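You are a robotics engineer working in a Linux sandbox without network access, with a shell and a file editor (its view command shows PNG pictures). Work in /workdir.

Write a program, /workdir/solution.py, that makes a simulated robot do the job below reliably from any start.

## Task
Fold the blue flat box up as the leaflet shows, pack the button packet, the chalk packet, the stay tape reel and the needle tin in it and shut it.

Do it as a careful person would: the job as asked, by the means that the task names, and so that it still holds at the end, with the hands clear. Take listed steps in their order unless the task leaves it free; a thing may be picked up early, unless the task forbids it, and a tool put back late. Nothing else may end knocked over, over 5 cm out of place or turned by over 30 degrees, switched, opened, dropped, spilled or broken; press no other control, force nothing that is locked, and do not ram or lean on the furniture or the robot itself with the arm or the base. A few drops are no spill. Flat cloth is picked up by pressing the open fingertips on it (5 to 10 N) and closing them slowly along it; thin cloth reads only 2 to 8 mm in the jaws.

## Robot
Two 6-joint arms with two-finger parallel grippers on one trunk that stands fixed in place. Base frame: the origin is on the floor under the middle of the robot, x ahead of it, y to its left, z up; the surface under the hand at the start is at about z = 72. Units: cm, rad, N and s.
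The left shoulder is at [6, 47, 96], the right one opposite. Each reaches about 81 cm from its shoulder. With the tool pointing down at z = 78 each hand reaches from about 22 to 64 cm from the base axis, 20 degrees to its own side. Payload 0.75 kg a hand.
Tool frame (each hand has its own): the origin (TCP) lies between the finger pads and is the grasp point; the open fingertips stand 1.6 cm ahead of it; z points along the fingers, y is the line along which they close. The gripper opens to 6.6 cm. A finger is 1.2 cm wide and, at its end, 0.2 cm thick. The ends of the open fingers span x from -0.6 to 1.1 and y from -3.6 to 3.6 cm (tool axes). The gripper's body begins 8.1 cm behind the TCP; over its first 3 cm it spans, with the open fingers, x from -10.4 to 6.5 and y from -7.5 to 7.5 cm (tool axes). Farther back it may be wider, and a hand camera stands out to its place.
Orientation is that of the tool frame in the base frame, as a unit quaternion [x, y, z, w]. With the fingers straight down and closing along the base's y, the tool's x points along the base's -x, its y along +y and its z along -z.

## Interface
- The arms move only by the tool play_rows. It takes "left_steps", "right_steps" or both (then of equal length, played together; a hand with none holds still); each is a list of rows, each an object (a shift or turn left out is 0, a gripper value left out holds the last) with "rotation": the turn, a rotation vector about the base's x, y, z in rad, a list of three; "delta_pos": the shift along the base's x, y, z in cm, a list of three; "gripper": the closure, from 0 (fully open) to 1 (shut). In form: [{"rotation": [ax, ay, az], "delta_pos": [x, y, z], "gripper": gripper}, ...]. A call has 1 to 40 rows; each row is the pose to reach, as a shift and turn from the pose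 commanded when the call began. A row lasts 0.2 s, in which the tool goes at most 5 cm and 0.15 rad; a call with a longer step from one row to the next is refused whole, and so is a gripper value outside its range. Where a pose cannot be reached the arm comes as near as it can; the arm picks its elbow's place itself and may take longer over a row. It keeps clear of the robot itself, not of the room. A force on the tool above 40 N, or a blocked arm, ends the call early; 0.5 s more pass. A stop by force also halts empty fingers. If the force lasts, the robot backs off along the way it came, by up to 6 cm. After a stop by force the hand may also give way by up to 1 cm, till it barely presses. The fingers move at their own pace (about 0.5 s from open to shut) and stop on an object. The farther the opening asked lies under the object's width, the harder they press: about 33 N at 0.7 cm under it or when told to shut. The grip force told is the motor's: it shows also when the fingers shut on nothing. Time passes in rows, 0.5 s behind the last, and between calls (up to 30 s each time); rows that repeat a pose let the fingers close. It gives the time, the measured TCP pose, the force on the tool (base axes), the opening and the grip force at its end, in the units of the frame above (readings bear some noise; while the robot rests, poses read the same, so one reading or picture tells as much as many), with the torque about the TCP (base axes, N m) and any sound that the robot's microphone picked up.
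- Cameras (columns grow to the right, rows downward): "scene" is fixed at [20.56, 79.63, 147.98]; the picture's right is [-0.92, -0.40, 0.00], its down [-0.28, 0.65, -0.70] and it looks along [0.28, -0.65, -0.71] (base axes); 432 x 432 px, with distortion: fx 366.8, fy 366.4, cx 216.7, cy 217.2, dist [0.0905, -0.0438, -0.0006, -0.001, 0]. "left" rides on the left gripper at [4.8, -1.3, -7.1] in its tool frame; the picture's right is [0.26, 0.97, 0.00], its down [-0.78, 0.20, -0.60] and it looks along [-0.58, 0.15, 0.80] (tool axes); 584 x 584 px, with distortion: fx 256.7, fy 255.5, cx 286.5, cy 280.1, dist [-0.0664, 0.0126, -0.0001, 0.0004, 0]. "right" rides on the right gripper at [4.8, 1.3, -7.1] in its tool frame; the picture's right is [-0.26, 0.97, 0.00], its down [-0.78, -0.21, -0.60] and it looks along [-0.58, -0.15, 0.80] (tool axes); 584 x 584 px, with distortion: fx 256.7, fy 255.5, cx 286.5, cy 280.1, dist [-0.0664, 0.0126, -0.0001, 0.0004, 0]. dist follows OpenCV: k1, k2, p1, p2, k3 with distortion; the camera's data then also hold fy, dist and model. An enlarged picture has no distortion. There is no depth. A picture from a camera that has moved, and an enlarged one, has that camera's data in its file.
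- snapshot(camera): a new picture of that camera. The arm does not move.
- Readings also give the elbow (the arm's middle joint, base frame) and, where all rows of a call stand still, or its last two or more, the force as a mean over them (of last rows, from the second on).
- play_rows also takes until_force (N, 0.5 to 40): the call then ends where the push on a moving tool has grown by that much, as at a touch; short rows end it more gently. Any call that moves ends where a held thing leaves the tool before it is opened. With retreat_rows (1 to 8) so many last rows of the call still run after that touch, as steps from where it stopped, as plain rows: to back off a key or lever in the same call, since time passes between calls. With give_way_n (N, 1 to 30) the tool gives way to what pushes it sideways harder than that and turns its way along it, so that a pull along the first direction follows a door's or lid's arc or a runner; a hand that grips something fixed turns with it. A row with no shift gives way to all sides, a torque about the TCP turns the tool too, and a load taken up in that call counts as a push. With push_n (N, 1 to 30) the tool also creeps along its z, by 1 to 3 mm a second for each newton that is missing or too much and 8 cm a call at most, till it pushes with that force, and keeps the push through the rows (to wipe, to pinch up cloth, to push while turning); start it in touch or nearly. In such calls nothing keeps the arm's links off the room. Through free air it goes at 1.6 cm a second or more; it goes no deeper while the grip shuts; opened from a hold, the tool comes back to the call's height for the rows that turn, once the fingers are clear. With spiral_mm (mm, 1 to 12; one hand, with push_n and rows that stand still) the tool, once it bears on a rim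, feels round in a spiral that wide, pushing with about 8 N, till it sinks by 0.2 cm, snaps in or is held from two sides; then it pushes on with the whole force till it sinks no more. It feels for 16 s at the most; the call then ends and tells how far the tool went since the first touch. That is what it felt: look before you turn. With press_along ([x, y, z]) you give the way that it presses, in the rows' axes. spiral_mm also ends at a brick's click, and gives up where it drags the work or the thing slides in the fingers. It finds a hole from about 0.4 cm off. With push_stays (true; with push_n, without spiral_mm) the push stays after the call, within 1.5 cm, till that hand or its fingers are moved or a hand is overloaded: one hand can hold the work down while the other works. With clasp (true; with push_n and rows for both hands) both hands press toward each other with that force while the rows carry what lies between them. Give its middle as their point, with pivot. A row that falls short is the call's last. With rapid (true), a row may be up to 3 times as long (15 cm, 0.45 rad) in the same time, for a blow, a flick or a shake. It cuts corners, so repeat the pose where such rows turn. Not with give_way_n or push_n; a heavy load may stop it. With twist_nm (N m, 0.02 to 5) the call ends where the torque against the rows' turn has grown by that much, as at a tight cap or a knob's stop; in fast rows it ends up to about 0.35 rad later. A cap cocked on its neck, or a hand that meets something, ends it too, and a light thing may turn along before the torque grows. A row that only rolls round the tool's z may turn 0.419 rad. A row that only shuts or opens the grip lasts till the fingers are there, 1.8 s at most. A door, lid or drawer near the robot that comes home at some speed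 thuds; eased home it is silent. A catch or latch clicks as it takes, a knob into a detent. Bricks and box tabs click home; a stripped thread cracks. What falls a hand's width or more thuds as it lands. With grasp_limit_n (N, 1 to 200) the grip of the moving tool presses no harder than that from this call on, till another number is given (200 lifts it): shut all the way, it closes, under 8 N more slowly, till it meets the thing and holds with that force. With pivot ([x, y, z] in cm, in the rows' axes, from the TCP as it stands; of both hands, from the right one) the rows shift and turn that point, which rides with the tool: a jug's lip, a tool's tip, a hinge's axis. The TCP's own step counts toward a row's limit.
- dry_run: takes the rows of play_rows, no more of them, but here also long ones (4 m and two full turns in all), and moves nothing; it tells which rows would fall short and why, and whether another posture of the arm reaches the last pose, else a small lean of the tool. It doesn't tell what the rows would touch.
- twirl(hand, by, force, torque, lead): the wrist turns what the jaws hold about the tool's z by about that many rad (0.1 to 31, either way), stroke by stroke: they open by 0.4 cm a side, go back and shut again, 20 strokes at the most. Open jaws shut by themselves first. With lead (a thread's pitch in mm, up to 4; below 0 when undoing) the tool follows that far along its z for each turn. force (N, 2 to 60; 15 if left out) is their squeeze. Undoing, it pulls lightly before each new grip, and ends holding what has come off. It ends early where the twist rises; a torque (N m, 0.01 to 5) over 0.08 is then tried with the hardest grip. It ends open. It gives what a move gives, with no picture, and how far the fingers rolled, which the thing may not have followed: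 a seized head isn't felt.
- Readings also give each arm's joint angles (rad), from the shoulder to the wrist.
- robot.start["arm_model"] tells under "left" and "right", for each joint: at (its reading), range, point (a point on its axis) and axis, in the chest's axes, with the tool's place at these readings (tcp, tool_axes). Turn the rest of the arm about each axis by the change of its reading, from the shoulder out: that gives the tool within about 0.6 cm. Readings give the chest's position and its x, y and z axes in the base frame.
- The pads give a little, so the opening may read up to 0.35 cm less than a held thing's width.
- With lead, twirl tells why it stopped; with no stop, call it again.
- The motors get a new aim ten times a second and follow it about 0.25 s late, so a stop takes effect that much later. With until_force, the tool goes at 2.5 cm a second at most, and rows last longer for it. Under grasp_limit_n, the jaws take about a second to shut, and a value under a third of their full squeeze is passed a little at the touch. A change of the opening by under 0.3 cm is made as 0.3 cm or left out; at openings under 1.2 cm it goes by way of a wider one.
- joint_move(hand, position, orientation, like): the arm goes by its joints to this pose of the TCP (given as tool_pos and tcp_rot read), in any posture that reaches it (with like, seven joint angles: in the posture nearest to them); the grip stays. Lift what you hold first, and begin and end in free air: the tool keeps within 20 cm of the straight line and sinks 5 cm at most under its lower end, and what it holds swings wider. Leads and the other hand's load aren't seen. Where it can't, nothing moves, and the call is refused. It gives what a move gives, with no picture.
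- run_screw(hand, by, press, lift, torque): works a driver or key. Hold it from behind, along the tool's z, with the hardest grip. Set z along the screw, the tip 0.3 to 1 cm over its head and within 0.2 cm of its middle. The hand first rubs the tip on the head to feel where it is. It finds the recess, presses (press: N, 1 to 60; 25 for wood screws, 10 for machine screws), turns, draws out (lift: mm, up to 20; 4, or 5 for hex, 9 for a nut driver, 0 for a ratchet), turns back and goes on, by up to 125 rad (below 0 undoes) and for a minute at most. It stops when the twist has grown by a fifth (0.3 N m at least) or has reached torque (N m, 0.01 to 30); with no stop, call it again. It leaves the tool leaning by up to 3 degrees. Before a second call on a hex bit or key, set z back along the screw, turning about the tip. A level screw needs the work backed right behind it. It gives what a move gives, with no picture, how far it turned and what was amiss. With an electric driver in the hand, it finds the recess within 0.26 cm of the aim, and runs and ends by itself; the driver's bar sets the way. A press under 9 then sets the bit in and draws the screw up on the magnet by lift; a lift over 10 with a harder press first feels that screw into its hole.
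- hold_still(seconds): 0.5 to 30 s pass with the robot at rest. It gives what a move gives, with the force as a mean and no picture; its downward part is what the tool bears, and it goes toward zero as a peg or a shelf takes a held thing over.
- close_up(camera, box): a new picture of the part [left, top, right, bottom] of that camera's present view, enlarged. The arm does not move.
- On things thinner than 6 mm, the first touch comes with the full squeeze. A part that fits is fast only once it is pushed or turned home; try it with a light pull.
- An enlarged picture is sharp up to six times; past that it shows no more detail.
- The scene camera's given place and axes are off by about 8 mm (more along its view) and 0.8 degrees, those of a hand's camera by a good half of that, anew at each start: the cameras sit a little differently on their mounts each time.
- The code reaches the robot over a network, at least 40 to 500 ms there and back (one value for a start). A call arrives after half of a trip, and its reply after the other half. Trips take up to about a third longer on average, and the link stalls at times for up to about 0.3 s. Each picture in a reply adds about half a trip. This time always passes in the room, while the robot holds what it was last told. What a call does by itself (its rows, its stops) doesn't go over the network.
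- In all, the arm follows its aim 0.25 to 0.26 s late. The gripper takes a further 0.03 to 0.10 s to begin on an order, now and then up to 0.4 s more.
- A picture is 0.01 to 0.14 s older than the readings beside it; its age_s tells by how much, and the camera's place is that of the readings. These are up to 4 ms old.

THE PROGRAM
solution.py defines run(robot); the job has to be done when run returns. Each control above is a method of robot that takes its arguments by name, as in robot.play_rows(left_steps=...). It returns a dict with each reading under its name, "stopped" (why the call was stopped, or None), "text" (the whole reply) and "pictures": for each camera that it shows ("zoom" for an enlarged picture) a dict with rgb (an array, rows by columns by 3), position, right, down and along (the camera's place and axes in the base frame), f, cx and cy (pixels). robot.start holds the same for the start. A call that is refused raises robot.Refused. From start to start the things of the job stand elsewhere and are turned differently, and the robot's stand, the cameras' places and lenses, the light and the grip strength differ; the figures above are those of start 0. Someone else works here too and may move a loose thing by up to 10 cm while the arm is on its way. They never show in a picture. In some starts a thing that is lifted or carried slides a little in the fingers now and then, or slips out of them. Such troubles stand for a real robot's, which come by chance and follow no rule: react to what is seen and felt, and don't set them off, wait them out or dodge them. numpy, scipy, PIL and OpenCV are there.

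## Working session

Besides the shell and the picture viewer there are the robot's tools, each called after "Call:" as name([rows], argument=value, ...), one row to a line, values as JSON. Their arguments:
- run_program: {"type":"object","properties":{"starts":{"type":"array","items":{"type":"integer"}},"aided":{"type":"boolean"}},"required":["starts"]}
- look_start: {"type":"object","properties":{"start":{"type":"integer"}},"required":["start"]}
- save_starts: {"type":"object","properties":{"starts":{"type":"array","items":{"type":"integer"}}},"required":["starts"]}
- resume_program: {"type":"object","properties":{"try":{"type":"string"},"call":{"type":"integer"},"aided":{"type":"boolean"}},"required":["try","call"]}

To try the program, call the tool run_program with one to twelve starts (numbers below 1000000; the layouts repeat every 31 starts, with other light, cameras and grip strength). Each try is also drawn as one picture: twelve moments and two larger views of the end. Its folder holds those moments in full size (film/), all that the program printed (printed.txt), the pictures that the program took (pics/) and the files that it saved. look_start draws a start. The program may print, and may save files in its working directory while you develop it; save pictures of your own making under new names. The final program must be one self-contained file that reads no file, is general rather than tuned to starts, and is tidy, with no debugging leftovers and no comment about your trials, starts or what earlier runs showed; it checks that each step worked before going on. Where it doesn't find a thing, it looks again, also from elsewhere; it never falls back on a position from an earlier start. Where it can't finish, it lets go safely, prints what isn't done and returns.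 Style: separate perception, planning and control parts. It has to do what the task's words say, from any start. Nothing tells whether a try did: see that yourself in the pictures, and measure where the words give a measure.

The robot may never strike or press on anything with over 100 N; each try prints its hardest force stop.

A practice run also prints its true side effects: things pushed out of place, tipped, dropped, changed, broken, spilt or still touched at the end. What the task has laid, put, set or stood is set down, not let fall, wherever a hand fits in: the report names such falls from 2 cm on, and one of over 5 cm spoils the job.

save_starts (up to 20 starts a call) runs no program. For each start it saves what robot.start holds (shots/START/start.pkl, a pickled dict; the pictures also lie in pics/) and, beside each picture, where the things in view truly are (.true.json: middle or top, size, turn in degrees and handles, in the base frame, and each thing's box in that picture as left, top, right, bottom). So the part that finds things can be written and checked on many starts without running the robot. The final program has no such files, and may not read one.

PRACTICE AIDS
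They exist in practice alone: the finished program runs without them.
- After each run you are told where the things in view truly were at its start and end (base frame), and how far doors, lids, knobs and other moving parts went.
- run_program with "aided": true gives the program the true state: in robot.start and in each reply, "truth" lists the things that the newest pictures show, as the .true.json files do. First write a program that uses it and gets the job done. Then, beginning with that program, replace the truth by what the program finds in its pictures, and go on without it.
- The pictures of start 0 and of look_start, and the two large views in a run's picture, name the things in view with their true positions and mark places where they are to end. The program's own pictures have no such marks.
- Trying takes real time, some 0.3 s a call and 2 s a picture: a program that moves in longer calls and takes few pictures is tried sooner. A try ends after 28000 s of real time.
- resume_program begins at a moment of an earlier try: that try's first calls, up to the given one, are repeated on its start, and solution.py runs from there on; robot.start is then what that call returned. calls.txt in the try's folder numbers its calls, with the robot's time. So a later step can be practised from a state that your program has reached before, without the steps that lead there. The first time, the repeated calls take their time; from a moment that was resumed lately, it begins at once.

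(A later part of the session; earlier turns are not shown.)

```bash
cd /workdir && cat src/o_packer.py
```

```text
# ---------------------------------------------------------------- control: packing and shutting

class Packer(Folder):
    """Brings the items into the folded tray with whichever hand suits."""

    def __init__(self, robot):
        super().__init__(robot)
        self.items = wanted_items()

    def relocate(self, rate):
        """Slide the tray, with whatever lies in it, to the site that is rated best; False if there is none."""
        self.tries["relocate"] += 1
        for arm in self.taught if self.tries["relocate"] < 10 else []:
            if move := relocation(self.carton, self.room, arm.hand, arm.linkage, arm.joints, rate):
                self.perform(move)
                return True
        return False

    def calibrate(self, arm):
        """Learn the other arm's errors from pictures of the tray, whose place is known."""
        self.park(self.other(arm))
        for _ in range(2):
            pictures = self.tour(arm, self.carton.pose([0, 2, 3]), 7)
            trial = self.tracker.expecting(self.carton, 0.2, 0.5, {})
            trial.fit(pictures, (40, 40, 30, 30, 20, 20, 14, 10, 7, 5, 3, 3))
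            if rim_share(trial, pictures) > 0.55:
                self.taught.append(arm)
                return self.tracker.adopt(trial)
        raise Trouble(f"the {arm.hand} hand's camera did not make out the box")

    def support(self, point, item=None):
        """The point, at the height of what the item would stand on there."""
        height = TABLE_Z
        if (np.abs(self.carton.pose.inverse()(point)[:2]) < [9.2, 7.4]).all():
            below = [other for other in self.others(item) if np.linalg.norm((other.pose.p - point)[:2]) < 2.0]
            height = TABLE_Z + CARD + ITEM_HEIGHT * len(below)
        elif self.board and np.abs(self.board.inverse()(point)[:2]).max() < BOARD_SIDE / 2:
            height = BOARD_Z
        return np.array([*point[:2], height])

    def spot(self, item, picture, middle, radius):
        """Note where the item lies, if the picture shows it within the radius; a paler item taken to be there is not."""
        camera, rank = self.tracker.camera(picture)[0], self.items.index(item)
        taken = [other.pose.p for other in self.others(item) if other in self.items[:rank]]
        pose, score = TopView(picture, camera, self.support(middle, item), radius, taken).find(item)
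        if score > 0.4 and abs(self.support(pose.p, item)[2] - pose.p[2]) > 0.1:
            pose, score = TopView(picture, camera, self.support(pose.p, item), 3.0, taken).find(item)
        if score < (0.7 if radius > 2.5 else 0.6):
            return False
        item.pose = pose
        item.place = self.carton.pose.inverse() @ pose if is_inside(item, self.carton) else None
        for other in self.others(item):
            if same_spot(other.pose.p, pose.p):
                other.pose = other.place = None
        return True

    def spot_near(self, item, picture, middle):
        """Whether the picture shows the item at or near the spot; else it is sought all round."""
        if self.spot(item, picture, middle, 6.0) or self.spot(item, picture, middle, 2.0):
            return True
        self.search([item], middle)
        return False

    def views_of(self, target):
        return self.overviews(target, [self.right, self.left] if target[1] < 0 and self.right in self.taught
                              else [self.left, self.right])

    def search(self, items, first):
        """Look for these items anew, and for any others not yet found: about a spot, in the tray, on the board, all round."""
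        for item in items:
            item.pose = item.place = None
        spots = [first, self.carton.pose.p, self.supply]
        ring = [middle + 16 * turn_deg(EZ, bearing)[:, 0] for middle in (first, spots[-1]) for bearing in range(0, 360, 72)]
        views = ((picture, target) for targets, count in ((spots, 3), (ring, 1)) for target in targets
                 for picture in islice(self.views_of(self.support(target)), count))
        while not all(item.pose for item in self.items) and (view := next(views, None)):
            for item in self.items:
                if not item.pose:
                    self.spot(item, *view, 15.0)

    def loose_items(self):
        return [item for item in self.items if item.pose and not item.place]

    def others(self, item):
        for other in self.items:
            if other.place:
                other.pose = self.carton.pose @ other.place
        return [other for other in self.items if other.pose and other is not item]

    def next_transfer(self, todo):
        """The ease, hand, way and item of the next transfer; None if the tray has been moved instead.

        An item that reaches no free place wherever the tray stands is laid on top of another.
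        """
        linkages, others = self.tracker.linkages, self.others(None)
        grips = {item: grips_for(self.carton, item, self.others(item), linkages, self.room) for item in todo}
        tops = [tuple(item.place.p + ITEM_HEIGHT * EZ) for item in others if item.place and item.place.p[2] < 1]
        for places in filter(None, (free_places(self.carton, others), tops)):
            plan = packing_plan(self.carton, grips, places, linkages, self.room)
            if not plan or (not self.tries["relocate"] and (len(plan) < len(todo) or plan[0][0] < 0.2)):
                if self.relocate(lambda sites: packing_scores(sites, linkages, places, list(grips.values()))):
                    return None
            if plan:
                return plan[0]
        raise Trouble(f"the {todo[0].name} cannot be brought to the box")

    def pack(self):
        self.search(self.loose_items(), self.supply)
        self.fetch()
        self.recount()
        self.fetch()
        if missing := [item.name for item in self.items if not item.place]:
            raise Trouble(f"the {missing[0]} is not in the box")

    def recount(self):
        """See that the packed items that lie open to view are still there; one that shows nowhere else is taken to be."""
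        self.look([self.carton], 2, 8, {})
        unseen = {item: item.pose for item in self.others(None)
                  if item.place and self.support(item.pose.p, item)[2] < item.pose.p[2] + 1}
        for picture in islice(self.views_of(self.carton.pose.p), 3):
            if not (unseen := {item: pose for item, pose in unseen.items() if not self.spot(item, picture, pose.p, 2.0)}):
                break
        self.search(unseen, self.carton.pose.p)
        for item, pose in unseen.items():
            if not item.pose:
                item.pose, item.place = pose, self.carton.pose.inverse() @ pose

    def fetch(self):
        """Bring in the items that have been found outside the tray."""
        while todo := [item for item in self.loose_items() if self.tries[item.name] < 12]:
            if transfer := self.next_transfer(todo):
                _, hand, way, item = transfer
                if self.arms[hand] in self.taught:
                    self.transfer(item, self.arms[hand], way)
                else:
                    self.calibrate(self.arms[hand])
                    self.search(todo, np.mean([item.pose.p for item in todo], 0))

    def lies_as_planned(self, item, arm):
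        """Whether the hand's camera shows the item, and those beside it, about where they were."""
        picture, before = arm.snapshot(), {other: other.pose for other in self.loose_items()}
        if not self.spot_near(item, picture, item.pose.p):
            return False
        for other, pose in before.items():
            if other is not item and other.pose:
                self.spot(other, picture, pose.p, 6.0)
        return all(other.pose and np.linalg.norm(other.pose.p - pose.p) < 1.5 for other, pose in before.items())

    def transfer(self, item, arm, way):
        """Bring an item along the way, unless something is found to have moved, and see where it has got to."""
        self.tries[item.name] += 1
        self.park(self.other(arm))
        planned = item.pose
        if not self.travel(arm, way.merit(arm.linkage, self.room)[0][0, 0]) or not self.lies_as_planned(item, arm):
            return
        shift, spun = item.pose.p - planned.p, wrap_deg(4 * (item.pose.yaw - planned.yaw)) / 4
        if abs(spun) > 15:
            return
        start = Pose(way.poses[0].p + shift, turn_deg(EZ, spun) @ way.poses[0].R)
        path = densified([start, Pose([*start.p[:2], way.poses[1].p[2]], start.R), *way.poses[2:-1]], 2.0)
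        place, undisturbed = self.carton.pose.inverse() @ way.poses[-1], True
        with suppress(Mishap):
            self.pick(arm, item, start)
            self.play(arm, path + path[-1:] * 2, holding=True)
            if undisturbed := self.glance(arm, 1.5):
                self.set_down(arm, self.carton.pose @ place)
        if arm.is_holding:
            self.put_back(arm, path, start)
        released = arm.pose([TIP_X, 0, 1.0])
        arm.glide(arm.pose.shifted(EZ * max(0.5, CARRY_Z + 1 - arm.pose.p[2])), opening=arm.opening + 0.1, rest=0)
        arm.grip(FULL_OPENING, grasp_limit_n=200)
        self.spot_near(item, arm.snapshot(), released)
        if not undisturbed:
            self.look([self.carton], 5, 20, {})
        if not item.place:
            self.search([other for other in self.loose_items() if other is not item], self.supply)

    def lower(self, arm, pose):
        """Come straight down to a pose, the last part gently; False if something is in the way well above it."""
        above = pose.shifted(1.7 * EZ)
        if not arm.glide(Pose([*pose.p[:2], arm.pose.p[2]], pose.R), above, step=1.0, holding=arm.is_holding):
            return False
        arm.settle(above, 0.15, 2)
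        for _ in range(3):
            arm.glide(pose, step=0.35, until_force=9)
            if arm.force[2] > 5 or arm.pose.p[2] < pose.p[2] + 0.15:
                break
        return arm.pose.p[2] < pose.p[2] + 1.1

    def pick(self, arm, item, pose):
        """Grip an item lightly, with the fingertips just off the ground; lower if they have closed above it before."""
        if self.lower(arm, pose.shifted(-0.4 * EZ * min(2, self.tries["empty", item.name]))):
            if arm.force[2] > 4:
                arm.glide(arm.loaded(arm.force).shifted(0.6 * EZ))
            self.play(arm, [arm.pose] * 3, 0.0, grasp_limit_n=10)
            if 3.2 < arm.opening < 5.6:
                return
            self.tries["empty", item.name] += arm.opening < 3.2
            arm.grip(FULL_OPENING, grasp_limit_n=200)
        item.failed_grips.append(pose.R[:, 1])
        raise Mishap

    def set_down(self, arm, pose):
        if not self.lower(arm, pose.shifted(-0.1 * EZ)):
            raise Mishap
        arm.play([arm.pose] * 3, arm.opening + 1.1, grasp_limit_n=200)

    def put_back(self, arm, path, start):
        back = path[np.argmin([pose_gap(arm.pose, pose) for pose in path])::-1]
        arm.glide(*[pose for pose in back if pose.p[2] > CARRY_Z - 0.1] or back[:1], holding=True)
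        self.lower(arm, start)
        arm.play([arm.pose] * 3, FULL_OPENING, grasp_limit_n=200)


class Job(Packer):
    """Shuts the lid with both hands, one in front of the box and one behind it."""

    front = behind = None

    def shutting_site(self):
        """Have the box where both hands reach it, and give each its part."""
        while True:
            self.front, self.behind = (self.arms[hand] for hand in shutting_hands(self.carton.pose.yaw))
            ease = min(easiest(plan(self.carton), arm.linkage, self.room, arm.joints)[2]
                       for plan, arm in ((tuck_ways, self.front), (hook_ways, self.behind)))
            if ease > max(0.05, 0.22 - 0.03 * self.tries["relocate"]) or not self.relocate(
                    lambda sites: packing_scores(sites, self.tracker.linkages, [], [])):
                break
        if ease < 0:
            raise Trouble("no place was found for the box that both hands reach")

    def trace(self, keys, step):
        """Take the front hand through poses, each with its opening."""
        arm = self.front
        for pose, opening, _ in keys:
            path = densified([arm.pose, pose], step, 0.07)
            self.play(arm, path + path[-1:] * 2, [*np.linspace(arm.opening, opening, len(path) + 1)[1:], opening, opening])

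    def see_lid(self, cartons, pictures):
        """See how the lid stands while a hand holds the back wall; it is like one of the cartons."""
        priors = [self.tracker.expecting(carton, 0.5, 3, {"back wall": 2.5, "lid": 7, "lid flap": 7}) for carton in cartons]
        pictures = [*pictures, self.front.snapshot(), self.behind.snapshot()]
        shares = {trial: (rim_share(trial, pictures), rim_share(trial, pictures, "lid"))
                  for trial in (follow_carton(prior, pictures) for prior in priors)}
        best = max(shares, key=lambda trial: sum(shares[trial]))
        if min(shares[best]) < 0.6:
            raise Mishap
        self.tracker.adopt(best)

    def bring_lid_over(self, hook, stance):
        """The front hand backs the tray while the other one pushes the lid over, and then rises above the lid."""
        tuck = tuck_ways(self.carton)[list(STANCES).index(stance)]
        self.descend(self.front, tuck, *tuck_parts(self.carton, stance)["back"][0][:2])
        self.descend(self.behind, hook, hook.poses[0], HOOK_OPENING)
        path = hook.poses[1:]
        for _ in range(3):
            parts = tuck_parts(self.carton, stance)
            if not self.behind.glide(*path, step=0.7, rest=3) or self.behind.force[2] > 13:
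                self.behind.unload()
                raise Mishap
            for _ in range(2):
                self.front.settle(parts["back"][0][0], 0.2, 1)
                self.behind.settle(path[-1], 0.15, 1)
            self.trace(parts["rise"][:1], 1.5)
            picture = self.front.snapshot()
            self.trace(parts["rise"][1:], 1.5)
            self.see_lid([self.carton.changed(AJAR)], [picture])
            if lid_slope(self.carton) > 138:
                return
            reached, wanted = (hook_pose(state, *hook.stance) for state in (self.carton, self.carton.changed(AJAR)))
            path = [self.behind.pose.shifted(np.clip(wanted.p - reached.p, -1.5, 1.5))]
            self.trace(parts["rise"][:1] + tuck_parts(self.carton, stance)["back"], 1.0)
        raise Mishap

    def tuck_flap(self, stance):
        """Tuck the flap in and let go of the lid to see whether it stays; if not, bend the flap farther."""
        for deeper in (0.0, 0.35, 0.7):
            ajar, parts = self.carton, tuck_parts(self.carton, stance, deeper)
            self.trace(parts["meet"], 0.8)
            self.trace(parts["tuck"] + parts["free"], 0.4)
            self.trace(parts["meet"][:1] + parts["rise"][1:], 1.5)
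            self.see_lid([ajar.changed(TUCKED), ajar], [])
            if is_tucked(self.carton):
                return
        raise Mishap

    def press_home(self, stance):
        """Hold the lid down flush for a while, so that its creases settle."""
        over, home = tuck_parts(self.carton, stance)["home"]
        self.trace([over], 1.5)
        self.trace([home], 0.4)
        self.front.wait(30)

    def close_lid(self):
        self.park(self.behind)
        tuck = self.reach(self.front, tuck_ways)
        hook = tuck and self.reach(self.behind, hook_ways, [self.front])
        if not hook:
            return
        before = self.carton.angles
        with suppress(Mishap):
            self.bring_lid_over(hook, tuck.stance)
            self.tuck_flap(tuck.stance)
            self.press_home(tuck.stance)
        self.leave(self.front, 3.0)
        self.park(self.front)
        self.leave(self.behind, 4.0)
        spreads = {"back wall": 1.5, "lid": 5} if is_tucked(self.carton) else {"back wall": 7, "lid": 10, "lid flap": 8}
        self.look([self.carton.changed({**before, **angles}) for angles in (SPRUNG_OPEN, SHUT, {})], 1.0, 5, spreads)

    def press_lid(self):
        self.park(self.behind)
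        if way := self.reach(self.front, home_ways):
            with suppress(Mishap):
                self.press_home(way.stance)
            self.leave(self.front, 3.0)
            self.look([self.carton], 1.0, 5, {"lid": 5})

    def shut(self):
        self.note_board(0.0 if all(item.place for item in self.items) else ITEM_HEIGHT)
        while not is_tucked(self.carton):
            self.tries["shut"] += 1
            if self.tries["shut"] > 5:
                raise Trouble("the lid would not stay down")
            self.shutting_site()
            if self.right not in self.taught:
                self.calibrate(self.right)
            self.close_lid()
        for _ in range(3):
            if lid_slope(self.carton) < FLUSH:
                self.press_lid()
        self.park(self.left)

    def persist(self, step):
        """Do a step of the job; after trouble let go, find the box anew and take the step up where it stands."""
        for _ in range(3):
            try:
                return step()
            except Trouble:
                self.let_go()
                self.look([self.carton], 5, 20, {name: 10 for name in FOLDS if self.carton.angles[name] > 3})
        return step()

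    def undone(self):
        """What is still to be done, as far as it is known."""
        folded = is_rolled(self.carton) and self.body.clicks >= 2
        return (["folding the box up with both tabs home"] * (not folded)
                + [f"packing the {item.name}" for item in self.items if not item.place]
                + ["shutting the lid flush"] * int(lid_slope(self.carton) < FLUSH))


def run(robot):
    job = Job(robot)
    try:
        job.survey()
        for step in (job.fold, job.pack, job.shut):
            job.persist(step)
    except Trouble as trouble:
        print(f"Stopped, because {trouble}.")
        job.let_go()
    undone = job.undone()
    print(f"Not done: {', '.join(undone)}." if undone else "The box is folded, packed and shut.")
```

```bash
cd /workdir && cat src/b_carton.py; cat dev/dev.py; cat dev/whole.py; cat dev/pk.py
```

```text
# ---------------------------------------------------------------- the carton's design

TABLE_Z = 72.0
CARD = 0.3


class Panel:
    """One stiff piece of the blank, in the blank's flat coordinates (x across, y toward the lid)."""

    def __init__(self, parent, hinge, out, outline):
        self.parent = parent
        self.hinge = np.array([*hinge, 0.0])
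        self.out = np.array([*out, 0.0])
        self.axis = np.cross(self.out, EZ)
        self.outline = anticlockwise(outline)
        self.length = float((self.outline @ self.out[:2]).max() - self.hinge @ self.out)


def mirrored(points, sign):
    return [(sign * x, y) for x, y in points]


def both_halves(points):
    return list(points) + mirrored(points, -1)[::-1]


def design_panels():
    panels = {
        "floor": Panel(None, (0, 0), (0, 1), both_halves([(9.15, -7.4), (9.15, 7.4)])),
        "front wall": Panel("floor", (0, -7.4), (0, -1), both_halves([(9.2, -12.1), (9.2, -7.4)])),
        "wall top": Panel("front wall", (0, -12.1), (0, -1), both_halves([(8.8, -12.8), (8.8, -12.1)])),
        "inner wall": Panel("wall top", (0, -12.8), (0, -1), both_halves([(8.55, -17.27), (8.83, -12.8)])),
        "back wall": Panel("floor", (0, 7.4), (0, 1), both_halves([(9.15, 7.4), (9.15, 12.1)])),
        "lid": Panel("back wall", (0, 12.1), (0, 1), both_halves([(8.75, 12.1), (8.75, 25.85)])),
        "lid flap": Panel("lid", (0, 25.85), (0, 1), both_halves([(8.2, 25.85), (7.15, 29.85)])),
    }
    for name, s in (("left", -1), ("right", 1)):
        panels[name + " side"] = Panel("floor", (s * 9.15, 0), (s, 0), mirrored(
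            [(9.15, -7.05), (13.85, -7.05), (13.85, 7.05), (9.15, 7.05)], s))
        panels[name + " front ear"] = Panel(name + " side", (s * 11.55, -7.05), (0, -1), mirrored(
            [(9.45, -7.05), (9.45, -13.05), (12.7, -13.05), (13.7, -11.0), (13.7, -7.05)], s))
        panels[name + " back ear"] = Panel(name + " side", (s * 11.55, 7.05), (0, 1), mirrored(
            [(9.5, 7.05), (13.7, 7.05), (13.7, 10.5), (12.7, 12.45), (9.5, 12.45)], s))
        panels[name + " lid wing"] = Panel("lid", (s * 8.7, 20.3), (s, 0), mirrored(
            [(8.7, 12.7), (9.4, 12.8), (10.2, 13.3), (11.0, 14.2), (11.8, 15.4), (12.6, 17.0),
             (12.6, 23.7), (8.7, 25.2)], s))
    return panels


PANELS = design_panels()
FOLDS = [name for name in PANELS if name != "floor"]
TAB_SPAN = (3.2, 6.85)
SLOTS = [np.array(mirrored([(3.2, -6.95), (6.85, -6.95), (6.85, -6.5), (3.2, -6.5)], s)) for s in (-1, 1)]


def lineage(name):
    """The creases between the floor and this panel."""
    return [] if name == "floor" else lineage(PANELS[name].parent) + [name]


SIDES, EARS, WINGS = ([name for name in FOLDS if name.endswith(kind)] for kind in ("side", "ear", "wing"))
LOCKED = {name: 90.0 for name in lineage("inner wall") + SIDES + [ear for ear in EARS if "front" in ear]}


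def is_rolled(carton):
    """The front wall stays upright only when its inner wall is rolled down over the ears."""
    return carton.angles["front wall"] > 79


def hinge_frame(name, along=0.0):
    """In flat coordinates: origin on the crease, x out over the panel, z out of its inner face."""
    panel = PANELS[name]
    return Pose(panel.hinge + along * panel.axis, np.column_stack([panel.out, -panel.axis, EZ]))


class Carton:
    """Where the carton is (pose of its floor's mid-plane) and how far each crease is folded."""

    def __init__(self, pose, angles=None):
        self.pose = pose
        self.angles = {name: 0.0 for name in FOLDS}
        self.angles.update(angles or {})

    @staticmethod
    def on_table(x, y, yaw, angles=None):
        return Carton(Pose([x, y, TABLE_Z + CARD / 2], turn_deg(EZ, yaw)), angles)

    def changed(self, angles=None, pose=None):
        return Carton(pose or self.pose, {**self.angles, **(angles or {})})

    def placements(self):
        """For each panel, the pose that takes its flat coordinates to the base frame."""
        placed = {"floor": self.pose}
        for name in FOLDS:
            panel = PANELS[name]
            placed[name] = placed[panel.parent] @ Pose.about(panel.hinge, panel.axis * np.radians(self.angles[name]))
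        return placed

    def crease(self, name, along=0.0):
        """The crease's frame in the base frame, as it rides on the parent panel."""
        return self.placements()[PANELS[name].parent] @ hinge_frame(name, along)

    def corners(self):
        placed = self.placements()
        return {name: placed[name](np.pad(PANELS[name].outline, ((0, 0), (0, 1)))) for name in PANELS}


# ---------------------------------------------------------------- the things to be packed

ITEM_HEIGHT = 1.7


class Item:
    """A thing to pack: its size, the range of its tints, and where it lies (pose of the middle of its foot)."""

    def __init__(self, name, length, width, green, yellow):
        self.name, self.length, self.width, self.green, self.yellow = name, length, width, green, yellow
        self.is_round, self.pose, self.place, self.failed_grips = length == width, None, None, []

    def has_tint(self, tint):
        low, high = zip(self.green, self.yellow)
        return ((tint > low) & (tint < high)).all(-1)

    def outline(self, count=40):
        """Points round the rim, and the outward direction at each."""
        if self.is_round:
            normals = spin(2, np.arange(count) * 2 * np.pi / count)[..., 0]
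            return normals * self.width / 2, normals
        normals = np.repeat([EX, EY, -EX, -EY], count // 4, axis=0)
        along = np.cross(EZ, normals) * np.tile(np.linspace(-0.85, 0.85, count // 4), 4)[:, None]
        return (normals + along) * [self.length / 2, self.width / 2, 0], normals


def wanted_items():
    """Those with a strong colour come first: under glare they may pass for the pale ones, but not the other way round."""
    return [Item("button packet", 5.2, 3.8, (-3.0, -0.42), (-0.5, 3.0)),
            Item("needle tin", 4.1, 4.1, (0.2, 3.0), (-0.6, 0.6)),
            Item("chalk packet", 4.8, 4.2, (-0.3, 0.12), (-0.1, 3.0)),
            Item("stay tape reel", 4.4, 4.4, (-0.2, 0.1), (-0.3, 0.25))]


import sys, pickle, time, base64, zlib, traceback
np.set_printoptions(precision=2, suppress=True, linewidth=170)
LOG=open('log.txt','w'); TRUTH={}; FRESH=[]; NV=[0]
def log(*a):
    print(*a,file=LOG); LOG.flush()
def short(n): return n.replace('blue flat box','').strip() or 'box'
ABBR={n:''.join(w[0] for w in n.split()).upper() for n in FOLDS}; ABBR['lid']='LID'; ABBR['lid flap']='FLAP'
_call=Body.call; CALLS=[]
def _logged(self,control,**a):
    try: r=_call(self,control,**a)
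    except Trouble as t: log('   REFUSED',str(t)[:100],{k:np.round(v,2) for k,v in a.items() if k in('position','like')},self.readings['left_joint angles']); raise
    CALLS.append((control,a,{k:v for k,v in r.items() if k not in('pictures','truth')}))
    if r.get('truth'):
        FRESH[:]=[short(t['name']) for t in r['truth']]
        for t in r['truth']: TRUTH[short(t['name'])]=t
    extra=[l[:130] for l in r['text'].split('\n') if not l.startswith(('left_','right_','chest','clock','left joints','right joints','stops so far')) and 'as much as was asked' not in l]
    if control in('play_rows','joint_move','hold_still') and (extra or r['stopped']): log('   !',self.robot._n-1+OFFSET[0],control,r['stopped'] or '',[e for e in extra if not r['stopped'] or r['stopped'][:20] not in e])
    return r
Body.call=_logged
def fmt(angles): return ' '.join(f'{ABBR[n]}={v:.0f}' for n,v in angles.items() if abs(v)>1.5)
def truth_line():
    if 'box' not in TRUTH: return ''
    b=TRUTH['box']; return f"T({b['centre'][0]},{b['centre'][1]},{b['yaw']:.0f}{' tilt %d'%b['tilt'] if b['tilt'] else ''}) "+fmt({n:TRUTH[n]['now'] for n in FOLDS if n in FRESH and 'now' in TRUTH[n]})
def est(B,tag=''):
    c=B.carton; log(f"#{B.body.robot._n-1} {tag} E({c.pose.p[0]:.1f},{c.pose.p[1]:.1f},{c.pose.yaw:.1f}) {fmt(c.angles)} | {truth_line()}")
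def state(B,arm,tag,frame,aim=None):
    p=frame.inverse()@arm.pose; s=''
    if aim is not None: s=f'err {frame.R.T@(arm.pose.p-aim.p)} {np.degrees(frame.R.T@rotvec_of(arm.pose.R@aim.R.T)).round(1)}'
    log(f"#{B.body.robot._n-1} {tag} tip {p([TIP_X,0,TIP_Z])} {s} F {(frame.R.T@arm.force).round(0)} w {arm.opening} g {B.body.readings[arm.hand+'_grip_force']:.0f} | {truth_line()}")
def draw(pic,cam,carton):
    im=pic.rgb.copy(); ch,pts,J,e=edge_evidence(pic,cam,carton,3)
    for uv,m in zip(pic.project(pts,cam),e): cv2.circle(im,tuple(int(v) for v in uv*16),16,(255,255,0) if abs(m)<2.5 else (255,0,0),-1,cv2.LINE_AA,4)
    return im
def save(im,tag):
    NV[0]+=1; cv2.imwrite(f'v_{NV[0]:03d}_{tag}.jpg',im[...,::-1])
DETAIL=True; DRAW=False; VERB=0; LAST=[]
_conv=is_convincing
def is_convincing(tracker,pictures,folds):
    r=_conv(tracker,pictures,folds); LAST[:]=[len(pictures),rim_share(tracker,pictures)]
    if not r: log('   unsure',len(pictures),f'{LAST[1]:.2f}',{ABBR[n]:(round(tracker.carton.angles[n]),*map(int,tracker.agreement(pictures,fold=n))) for n in folds})
    if DRAW or not r:
        for p in pictures[-2 if len(pictures)==2 else -1:]: save(draw(p,tracker.camera(p)[0],tracker.carton),'fit')
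    return r
_perform=Folder.perform; _glance=Bench.glance; _play=Arm.play; _easiest=easiest; EASE=[None]; NM=[0]; STOP=[None]
def easiest(*a):
    r=_easiest(*a); EASE[0]=(r[0],round(r[2],2)); return r
def diffs(B):
    c=B.carton; b=TRUTH.get('box'); o=[]
    for n in FOLDS:
        t=TRUTH[n].get('now') if n in TRUTH and n in FRESH else None
        if abs(c.angles[n])>2.5 or abs(t or 0)>2.5: o.append(f"{ABBR[n]}{c.angles[n]:.0f}"+(f"/{t:.0f}" if t is not None and abs(t-c.angles[n])>2.5 else '' if t is not None else '?'))
    return f"({c.pose.p[0]:.1f},{c.pose.p[1]:.1f},{c.pose.yaw:.0f})"+(f"[{b['centre'][0]-c.pose.p[0]:.1f},{b['centre'][1]-c.pose.p[1]:.1f},{wrap_deg(b['yaw']-c.pose.yaw):.0f}] " if b else ' ')+' '.join(o)
class Halt(Exception): pass
def perform(B,move):
    if STOP[0] and STOP[0](B,move): raise Halt
    checkpoint(B,f'm{B.count:02d}',quiet=True); n=B.body.robot._n-1+OFFSET[0]; B.count+=1; NOTE[:]=[]
    global VERB
    VERB={'wall top':('FW','WT'),'inner wall':('FW','WT','IW'),'left lid wing':('LLW',),'right lid wing':('RLW',)}.get(move.name,0) if DETAIL and move.skill in('pinch','roll') else 0
    try: _perform(B,move)
    finally: VERB=0; log(f"m{B.count-1:02d} #{n} {move.skill} {ABBR.get(move.name,'')}{'>(%.0f,%.0f,%.0f)'%(*move.goal.p[:2],move.goal.yaw) if move.goal else ''} {' '.join(NOTE)} v{LAST[0]}:{LAST[1]:.2f} {diffs(B)}")
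LAST[:]=[0,0]; NOTE=[]
def glance(B,arm,*a):
    NOTE.append(f'e{EASE[0]}'.replace(' ','')); p=B.carton.pose; r=_glance(B,arm,*a); g=pose_gap(p,B.carton.pose)
    if not r or g>.15: NOTE.append(f'glance {g:.2f}' if r else 'MOVED')
    return r
def play(arm,poses,*a,**k):
    r=_play(arm,poses,*a,**k)
    if VERB: R=arm.tracker.carton.pose.R; P=arm.tracker.carton.pose.inverse()@arm.pose; log(f"  #{arm.body.robot._n-1+OFFSET[0]} {arm.hand[0]} {sys._getframe(1).f_code.co_name[:5]}/{sys._getframe(2).f_code.co_name[:5]} tip {P([TIP_X,0,TIP_Z])} el {np.degrees(np.arcsin(-arm.pose.R[2,2])):.0f} B {arm.tracker.carton.pose.R.T[:2]@(np.array(TRUTH['box']['centre'])-arm.tracker.carton.pose.p) if 'box' in TRUTH else ''}{TRUTH['box']['tilt'] if 'box' in TRUTH else ''} F {(R.T@arm.force).round()} M {(R.T@arm.torque).round(1)} w {arm.opening} | "+(truth_line() if VERB is True else ' '.join(f"{ABBR[n]}={TRUTH[n]['now']:.0f}" for n in FOLDS if ABBR[n] in VERB and n in FRESH)))
    return r
Folder.perform=perform; Bench.glance=glance; Arm.play=play; Bench.count=0
def _mis(self,*a): NOTE.append('MISHAP:'+sys._getframe(1).f_code.co_name+'/'+sys._getframe(2).f_code.co_name)
Mishap.__init__=_mis
def peek(B,point,size=28,tag='peek'):
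    w=B.first['scene']; cam=B.tracker.camera(w)[0]; uv=w.project(np.array(point,float),cam); h=size/2*w.focal[0]/np.linalg.norm(point-cam.p)
    c=np.clip(uv-h,0,w.size-1-2*h); r=B.body.call('close_up',camera='scene',box=[int(v) for v in(*c,*(c+2*h))]); save(r['pictures']['zoom']['rgb'],tag)
def handpic(B,arm,tag='hand'): save(B.body.call('snapshot',camera=arm.hand)['pictures'][arm.hand]['rgb'],tag)
def checkpoint(B,name,extra=None,quiet=False):
    B.body.call('hold_still',seconds=0.5); n=B.body.robot._n-1
    t=B.tracker; pose=lambda p:(p.p,p.R)
    d=dict(errors=t.errors,cov=t.cov,carton=(pose(t.carton.pose),t.carton.angles),truth=TRUTH,fresh=FRESH,room=B.room.__dict__,extra=extra,more=dict(count=B.count,tries=dict(B.tries),clicks=B.body.clicks,taught=len(B.taught),board=pose(B.board) if B.board else None,items=[(i.pose and pose(i.pose),i.place and pose(i.place)) for i in getattr(B,'items',[])]),readings={k:v for k,v in B.body.readings.items() if k.startswith(('left_','right_'))},start=B.start)
    open(f'ck_{name}_{n+OFFSET[0]}.pkz','wb').write(zlib.compress(pickle.dumps(d)))
    if not quiet: log('checkpoint',name,n+OFFSET[0])
OFFSET=[0]
class Shim:
    def __init__(s,robot,start): s.__dict__.update(_r=robot,start=start)
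    def __getattr__(s,k): return getattr(s._r,k)
def begin(robot,cls=None):
    cls=cls or Folder
    if not globals().get('CK'):
        B=cls(robot); B.start={k:v for k,v in robot.start.items() if k!='truth'}
        B.start['pictures']={k:{**v,'rgb':np.zeros_like(v['rgb'])} for k,v in B.start['pictures'].items()}
        for t in robot.start.get('truth',[]): TRUTH[short(t['name'])]=t; FRESH.append(short(t['name']))
        return B
    d=pickle.loads(zlib.decompress(base64.b64decode(CK))); B=cls(Shim(robot,d['start'])); B.start=d['start']; B.body.readings.update(d['readings'])
    t=B.tracker; t.errors=d['errors']; t.cov=d['cov']; t.carton=Carton(Pose(*d['carton'][0]),d['carton'][1]); TRUTH.update(d['truth']); FRESH[:]=d['fresh']; B.room.__dict__.update(d['room']); B.extra=d['extra']
    m=d.get('more')
    if m: B.count=m['count']; B.tries=Counter(m['tries']); B.body.clicks=m['clicks']; B.taught=[B.left,B.right][:m.get('taught',1+bool(m['tries'].get('calibrate')))]; B.board=Pose(*m['board']) if m['board'] else None
    for i,(a,b) in zip(getattr(B,'items',[]),(m or {}).get('items',[])): i.pose=a and Pose(*a); i.place=b and Pose(*b)
    OFFSET[0]=CKN-(robot._n-1)
    return B
def run(robot):
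    t0=time.time(); B=begin(robot,globals().get('Job'))
    try: experiment(B)
    except Halt: log('halt')
    except Trouble as t: log('TROUBLE',t)
    except Exception: log(traceback.format_exc())
    pickle.dump(CALLS,open('calls.pkl','wb'))
    log(f"end #{robot._n-1} clock {B.body.readings['clock']} real {time.time()-t0:.0f}")
def experiment(B):
    whole(B)
ITEMS=('button packet','needle tin','chalk packet','stay tape reel')
def item_truth(n):
    t=TRUTH.get(n); return f"T({t['centre'][0]},{t['centre'][1]},{t['centre'][2]} y{t['yaw']:.0f} t{t['tilt']}){'' if n in FRESH else '?'}" if t else ''
_find=TopView.find; SC=[0]
def find(V,item):
    r=_find(V,item); SC[0]=r[1]; return r
TopView.find=find
_spot=Packer.spot; SAVED=[None]
def spot(B,item,picture,middle,radius):
    r=_spot(B,item,picture,middle,radius); t=TRUTH.get(item.name)
    log(f"  #{B.body.robot._n-1+OFFSET[0]} spot {item.name[:6]} {picture.camera[0]} r{radius:.0f} {SC[0]:.2f}",(f"at {item.pose.p.round(1)} err {(item.pose.p+[0,0,.85]-t['centre']).round(1) if t else ''} {'' if item.is_round or not t else round(wrap_deg(2*(item.pose.yaw-t['yaw']))/2)} {'IN %s'%item.place.p.round(1) if item.place else ''}" if r else 'NO '+item_truth(item.name)))
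    if SAVED[0] is not picture and (PICS or not r or SC[0]<.75): SAVED[0]=picture; save(picture.rgb,'spot_'+item.name[:4])
    return r
Packer.spot=spot; PICS=False
_transfer=Packer.transfer
def transfer(B,item,arm,way):
    checkpoint(B,f't{B.count:02d}',quiet=True); B.count+=1; NOTE[:]=[]
    log(f"t{B.count-1:02d} #{B.body.robot._n-1+OFFSET[0]} {item.name} {arm.hand} lean {np.degrees(np.arccos(-way.poses[0].R[2,2])):.0f} e{way.merit(arm.linkage,B.room)[1][0]:.2f} to {B.carton.pose.inverse()(way.foot.p).round(1)}")
    try: _transfer(B,item,arm,way)
    finally: log('   ',' '.join(NOTE),item_truth(item.name),diffs(B))
Packer.transfer=transfer
_cal=Packer.calibrate
def calibrate(B,arm):
    _cal(B,arm); log(f"#{B.body.robot._n-1+OFFSET[0]} calibrated",np.degrees(B.tracker.offsets(arm.hand)).round(1),B.tracker.errors[BLOCK[arm.hand]][6:9].round(2),'sd',np.degrees(np.sqrt(np.diag(B.tracker.cov)[BLOCK[arm.hand]][:6])).round(2),diffs(B))
Packer.calibrate=calibrate
def nr(B): return f"#{B.body.robot._n-1+OFFSET[0]}"
def lid_truth(): return ' '.join(f"{ABBR[n]}={TRUTH[n]['now']:.0f}{'' if n in FRESH else '?'}" for n in ('back wall','lid','lid flap','left lid wing','right lid wing') if n in TRUTH and 'now' in TRUTH[n])
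def lid_est(B): return ' '.join(f"{ABBR[n]}{B.carton.angles[n]:.0f}" for n in ('back wall','lid','lid flap'))
_see=Job.see_lid; _close=Job.close_lid; _press_lid=Job.press_lid; _let=Bench.let_go; _trace=Job.trace; _fc=follow_carton; TR=[]
def follow_carton(prior,pictures):
    r=_fc(prior,pictures); TR.append((r,pictures)); del TR[:-3]; return r
def see_lid(B,cartons,pictures):
    try: _see(B,cartons,pictures)
    finally: seen(B,cartons)
def seen(B,cartons):
    log('  ',nr(B),'see',[f"{lid_slope(t.carton):.0f}:{rim_share(t,p):.2f}+{rim_share(t,p,'lid'):.2f}" for t,p in TR[-len(cartons):]],lid_est(B),'|',lid_truth())
    for p in TR[-1][1][-2:]: save(draw(p,B.tracker.camera(p)[0],B.carton),'see')
def trace(B,keys,step):
    for k in keys:
        _trace(B,[k],step); NOTE.append(f"{TRUTH['lid']['now']+TRUTH['back wall']['now']:.0f}/{TRUTH['lid flap']['now']:.0f}{'' if 'lid flap' in FRESH else '?'}" if 'lid' in TRUTH else '')
def close_lid(B):
    checkpoint(B,f'c{B.count:02d}',quiet=True); B.count+=1; NOTE[:]=[]; log(f'c{B.count-1:02d}',nr(B),'close',B.front.hand)
    try: _close(B)
    finally:
        log('   ',' '.join(NOTE)); log('   ',f'v{LAST[0]}:{LAST[1]:.2f}',lid_est(B),'|',lid_truth(),diffs(B)[:32])
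        for p in TR[-1][1][-2:]: save(draw(p,B.tracker.camera(p)[0],B.carton),'shut')
def press_lid(B):
    _press_lid(B); log(nr(B),'press lid',lid_est(B),'|',lid_truth())
def let_go(B):
    log(nr(B),'LET GO',sys.exc_info()[1]); _let(B)
Job.see_lid=see_lid; Job.close_lid=close_lid; Job.press_lid=press_lid; Bench.let_go=let_go; Job.trace=trace
def whole(B):
    if not globals().get('CK'): B.survey(); log(diffs(B))
    if not any(i.pose for i in B.items): B.persist(B.fold); checkpoint(B,'folded')
    if not all(i.place for i in B.items): B.persist(B.pack); checkpoint(B,'packed')
    B.persist(B.shut); log('undone',B.undone())
```

```bash
cd /workdir && cp -r src bak/c13 && cat lg.sh && for s in 71 64; do echo == $s; ./lg.sh 082_start$s 190 | grep "^m\|^t\|^c\|undone\|TROUB" | cut -c1-190 | tail -32; done
```

```text
#!/bin/bash
# compact log
cat /workdir/runs/$1/log.txt | grep -v "the held thing left the tool\|force on the tool changed by" | sed -E 's/ (FW|WT|IW|LS|RS|LFE|RFE)90\??( |$)/ /g; s/ (FW|WT|IW|LS|RS|LFE|RFE)90\??( |$)/ /g; s/ [LR]BE(8[3-9]|9[0-2])\??( |$)/ /g;s/ [LR]BE(8[3-9]|9[0-2])\??( |$)/ /g' | cut -c1-${2:-150}
== 71
m18 #431 press WT e(1,1.0) v2:0.96 (43.1,42.3,173)[0.4,0.2,-0] LS90 
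m19 #450 pry LLW e(0,0.53) v2:0.94 (42.5,42.6,172)[0.4,0.2,0] LS90 LLW13 
m20 #476 pry LLW e(0,0.71) v2:0.94 (41.7,43.4,170)[0.3,0.1,0] LS90 LLW43 
m21 #501 pry RLW e(0,0.73) v2:0.94 (45.0,42.6,171)[0.4,0.2,0] LS90 LLW45? RLW28?
m22 #527 pinch LLW e(5,0.28) glance 0.19 v2:0.84 (44.8,43.0,170)[0.4,0.1,0] LS90 LLW92 RLW29?
m23 #548 pry RLW e(1,0.51) glance 0.18 v2:0.90 (44.9,42.7,172)[0.4,0.2,-1] LS90? LLW92? RLW66
m24 #574 pinch RLW e(0,0.21) v2:0.92 (45.1,43.0,172)[0.4,0.2,0] LS90 LLW93? RLW76?
m25 #595 pinch RLW e(0,0.2) v2:0.91 (45.4,43.4,172)[0.4,0.2,0] LS90 LLW93? RLW80?
m26 #616 pry FLAP e(1,0.9) v2:0.85 (45.8,44.3,171)[0.3,0.2,0] FLAP14 LLW94 RLW80
m27 #642 pinch RLW e(1,0.24) v2:0.90 (45.8,45.1,171)[0.4,0.0,-0] FLAP15? LLW92? RLW80
m28 #664 pinch RLW e(0,0.24) glance 0.16 v2:0.89 (45.7,45.3,171)[0.4,0.2,-0] FLAP16 LLW92 RLW82
m29 #685 pry FLAP e(1,0.99) v2:0.95 (45.9,46.9,171)[0.4,0.2,0] FLAP49/47 LLW92 RLW82
m30 #711 pinch FLAP e(2,0.73) v2:0.92 (45.7,47.3,171)[0.5,0.1,0] FLAP65 LLW92 RLW82
m31 #730 pinch BW e(1,0.61) glance 0.18 v2:0.80 (45.5,46.8,173)[0.4,0.0,0] BW39 FLAP64 LLW92 RLW83
checkpoint folded 755
m32 #760 pinch >(32,12,-3) e(4,0.88) MOVED v2:0.80 (43.3,57.6,177)[0.3,0.0,-1] BW40/43 FLAP64 LLW90 RLW83
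t33 #767 chalk packet left lean 28 e0.12 to [-3.9 -2.2  0.2]
t34 #785 needle tin left lean 28 e0.65 to [ 3.9 -2.2  0.2]
m35 #805 pinch >(33,10,16) e(4,0.89) v2:0.86 (33.0,10.4,17)[0.5,0.1,0] BW42 FLAP65 LLW92 RLW81
t36 #846 stay tape reel right lean 28 e0.14 to [-3.9  3.6  0.2]
m37 #866 pinch >(31,15,-46) e(0,0.44) glance 0.23 v2:0.82 (31.3,15.3,-46)[0.1,-0.2,-1] BW41 FLAP67 LLW92 RLW81
m38 #885 pinch >(31,11,-46) e(0,0.44) v2:0.80 (31.3,11.1,-46)[0.1,-0.1,-1] BW40 FLAP66 LLW92 RLW81
t39 #902 button packet right lean 28 e0.17 to [3.9 3.6 0.2]
checkpoint packed 930
m40 #931 pinch >(37,16,-159) e(4,0.61) v2:0.71 (36.5,15.5,-158)[0.3,-0.1,-0] BW40 FLAP65 LLW91 RLW82
c41 #949 close left
c42 #994 close left
c43 #1026 close left
m44 #1056 pinch >(30,21,-170) e(2,1.0) v2:0.79 (29.5,20.8,-170)[0.3,-0.1,-0] BW48? LID21 FLAP65 LLW91 RLW78
c45 #1074 close left
c46 #1104 close left
undone []
== 64
m23 #552 pry LLW e(0,0.61) v2:0.70 (39.0,35.9,-28)[0.2,-0.4,-0] LS90 LBE182/81 LLW14 
m24 #576 pry LLW e(1,0.6) v2:0.67 (39.1,35.9,-28)[0.3,-0.5,0] LS90 LBE180/81 LLW34 
m25 #601 pinch LLW e(1,0.28) v2:0.63 (39.1,35.4,-28)[0.3,-0.5,-0] LS90 LBE181/81 LLW77 
m26 #623 pinch LLW e(1,0.29) v4:0.67 (39.4,35.7,-27)[0.3,-0.4,-1] LS90 LBE181/81 LLW79 
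m27 #647 pinch LLW e(1,0.28) v2:0.62 (39.7,35.7,-27)[0.3,-0.4,-0] LS90 LBE181/81 LLW81 
m28 #668 pinch LLW e(1,0.27) v4:0.64 (39.7,35.7,-26)[0.3,-0.4,-1] LS90 LBE181/81 LLW82 
m29 #695 pry RLW e(1,0.54) v2:0.79 (39.4,35.2,-27)[0.2,-0.4,-0] LS90 LBE183/81 LLW82? RLW6?
m30 #719 pry RLW e(1,0.56) v2:0.83 (38.1,35.8,-27)[0.2,-0.5,-0] LS90? LBE183/81 LLW82? RLW27
m31 #751 pry RLW e(1,0.75) v2:0.72 (37.8,36.0,-25)[0.2,-0.4,-0] LS90 LBE183/81 LLW81 RLW30
m32 #773 pry RLW e(1,0.81) v2:0.80 (36.8,36.3,-22)[0.2,-0.3,-0] LS90 LBE183/81 LLW82? RLW43?
m33 #792 pinch RLW e(4,0.48) glance 0.15 MISHAP:play/lead v2:0.82 (36.8,36.3,-19)[0.2,-0.4,-0] LS90? LBE183/81 LLW82? RLW65
m34 #810 pinch RLW e(2,0.39) v2:0.84 (36.2,36.3,-18)[0.2,-0.5,-1] LS90 LBE182/81 LLW81 RLW76
m35 #834 pinch RLW e(0,0.37) v2:0.79 (35.5,36.1,-18)[0.2,-0.3,-0] LS90 LBE182/81 LLW82 RLW79
m36 #855 pinch RLW e(0,0.33) v2:0.81 (34.7,36.3,-17)[0.2,-0.5,-1] LS90 LBE182/81 LLW81 RLW80
m37 #876 pry FLAP e(0,0.98) v4:0.68 (34.7,35.0,-16)[0.2,-0.4,-0] FLAP16 LBE181/81 LLW81 RLW80
m38 #904 pry FLAP e(0,0.98) v2:0.80 (34.3,33.8,-15)[0.2,-0.5,-1] FLAP49/46 LBE181/81 LLW81 RLW80
m39 #930 pinch FLAP e(3,0.91) v2:0.77 (34.3,34.0,-15)[0.2,-0.5,-0] FLAP66 LBE182/81 LLW81 RLW80
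m40 #949 pinch BW e(0,0.66) v4:0.64 (34.3,34.7,-16)[0.3,-0.4,-0] BW35 FLAP65 LBE180/86 LLW80 RLW79
checkpoint folded 976
m41 #981 pinch >(32,8,0) e(0,0.65) v2:0.80 (32.2,8.0,1)[-0.1,-0.4,-1] WT90/87 BW35 FLAP66? LBE180/86 LLW81 RLW79?
t42 #1017 needle tin right lean 28 e0.43 to [-3.9  3.6  0.2]
t43 #1037 stay tape reel left lean 28 e0.50 to [3.9 3.6 0.2]
t44 #1057 chalk packet right lean 28 e0.52 to [ 3.9 -2.2  0.2]
t45 #1074 chalk packet right lean 28 e0.52 to [ 3.9 -2.2  0.2]
t46 #1092 button packet right lean 15 e0.59 to [-3.9 -2.2  0.2]
checkpoint packed 1129
c47 #1130 close right
c48 #1158 close right
c49 #1184 close right
c50 #1209 close right
c51 #1245 close right
TROUBLE the lid would not stay down
```

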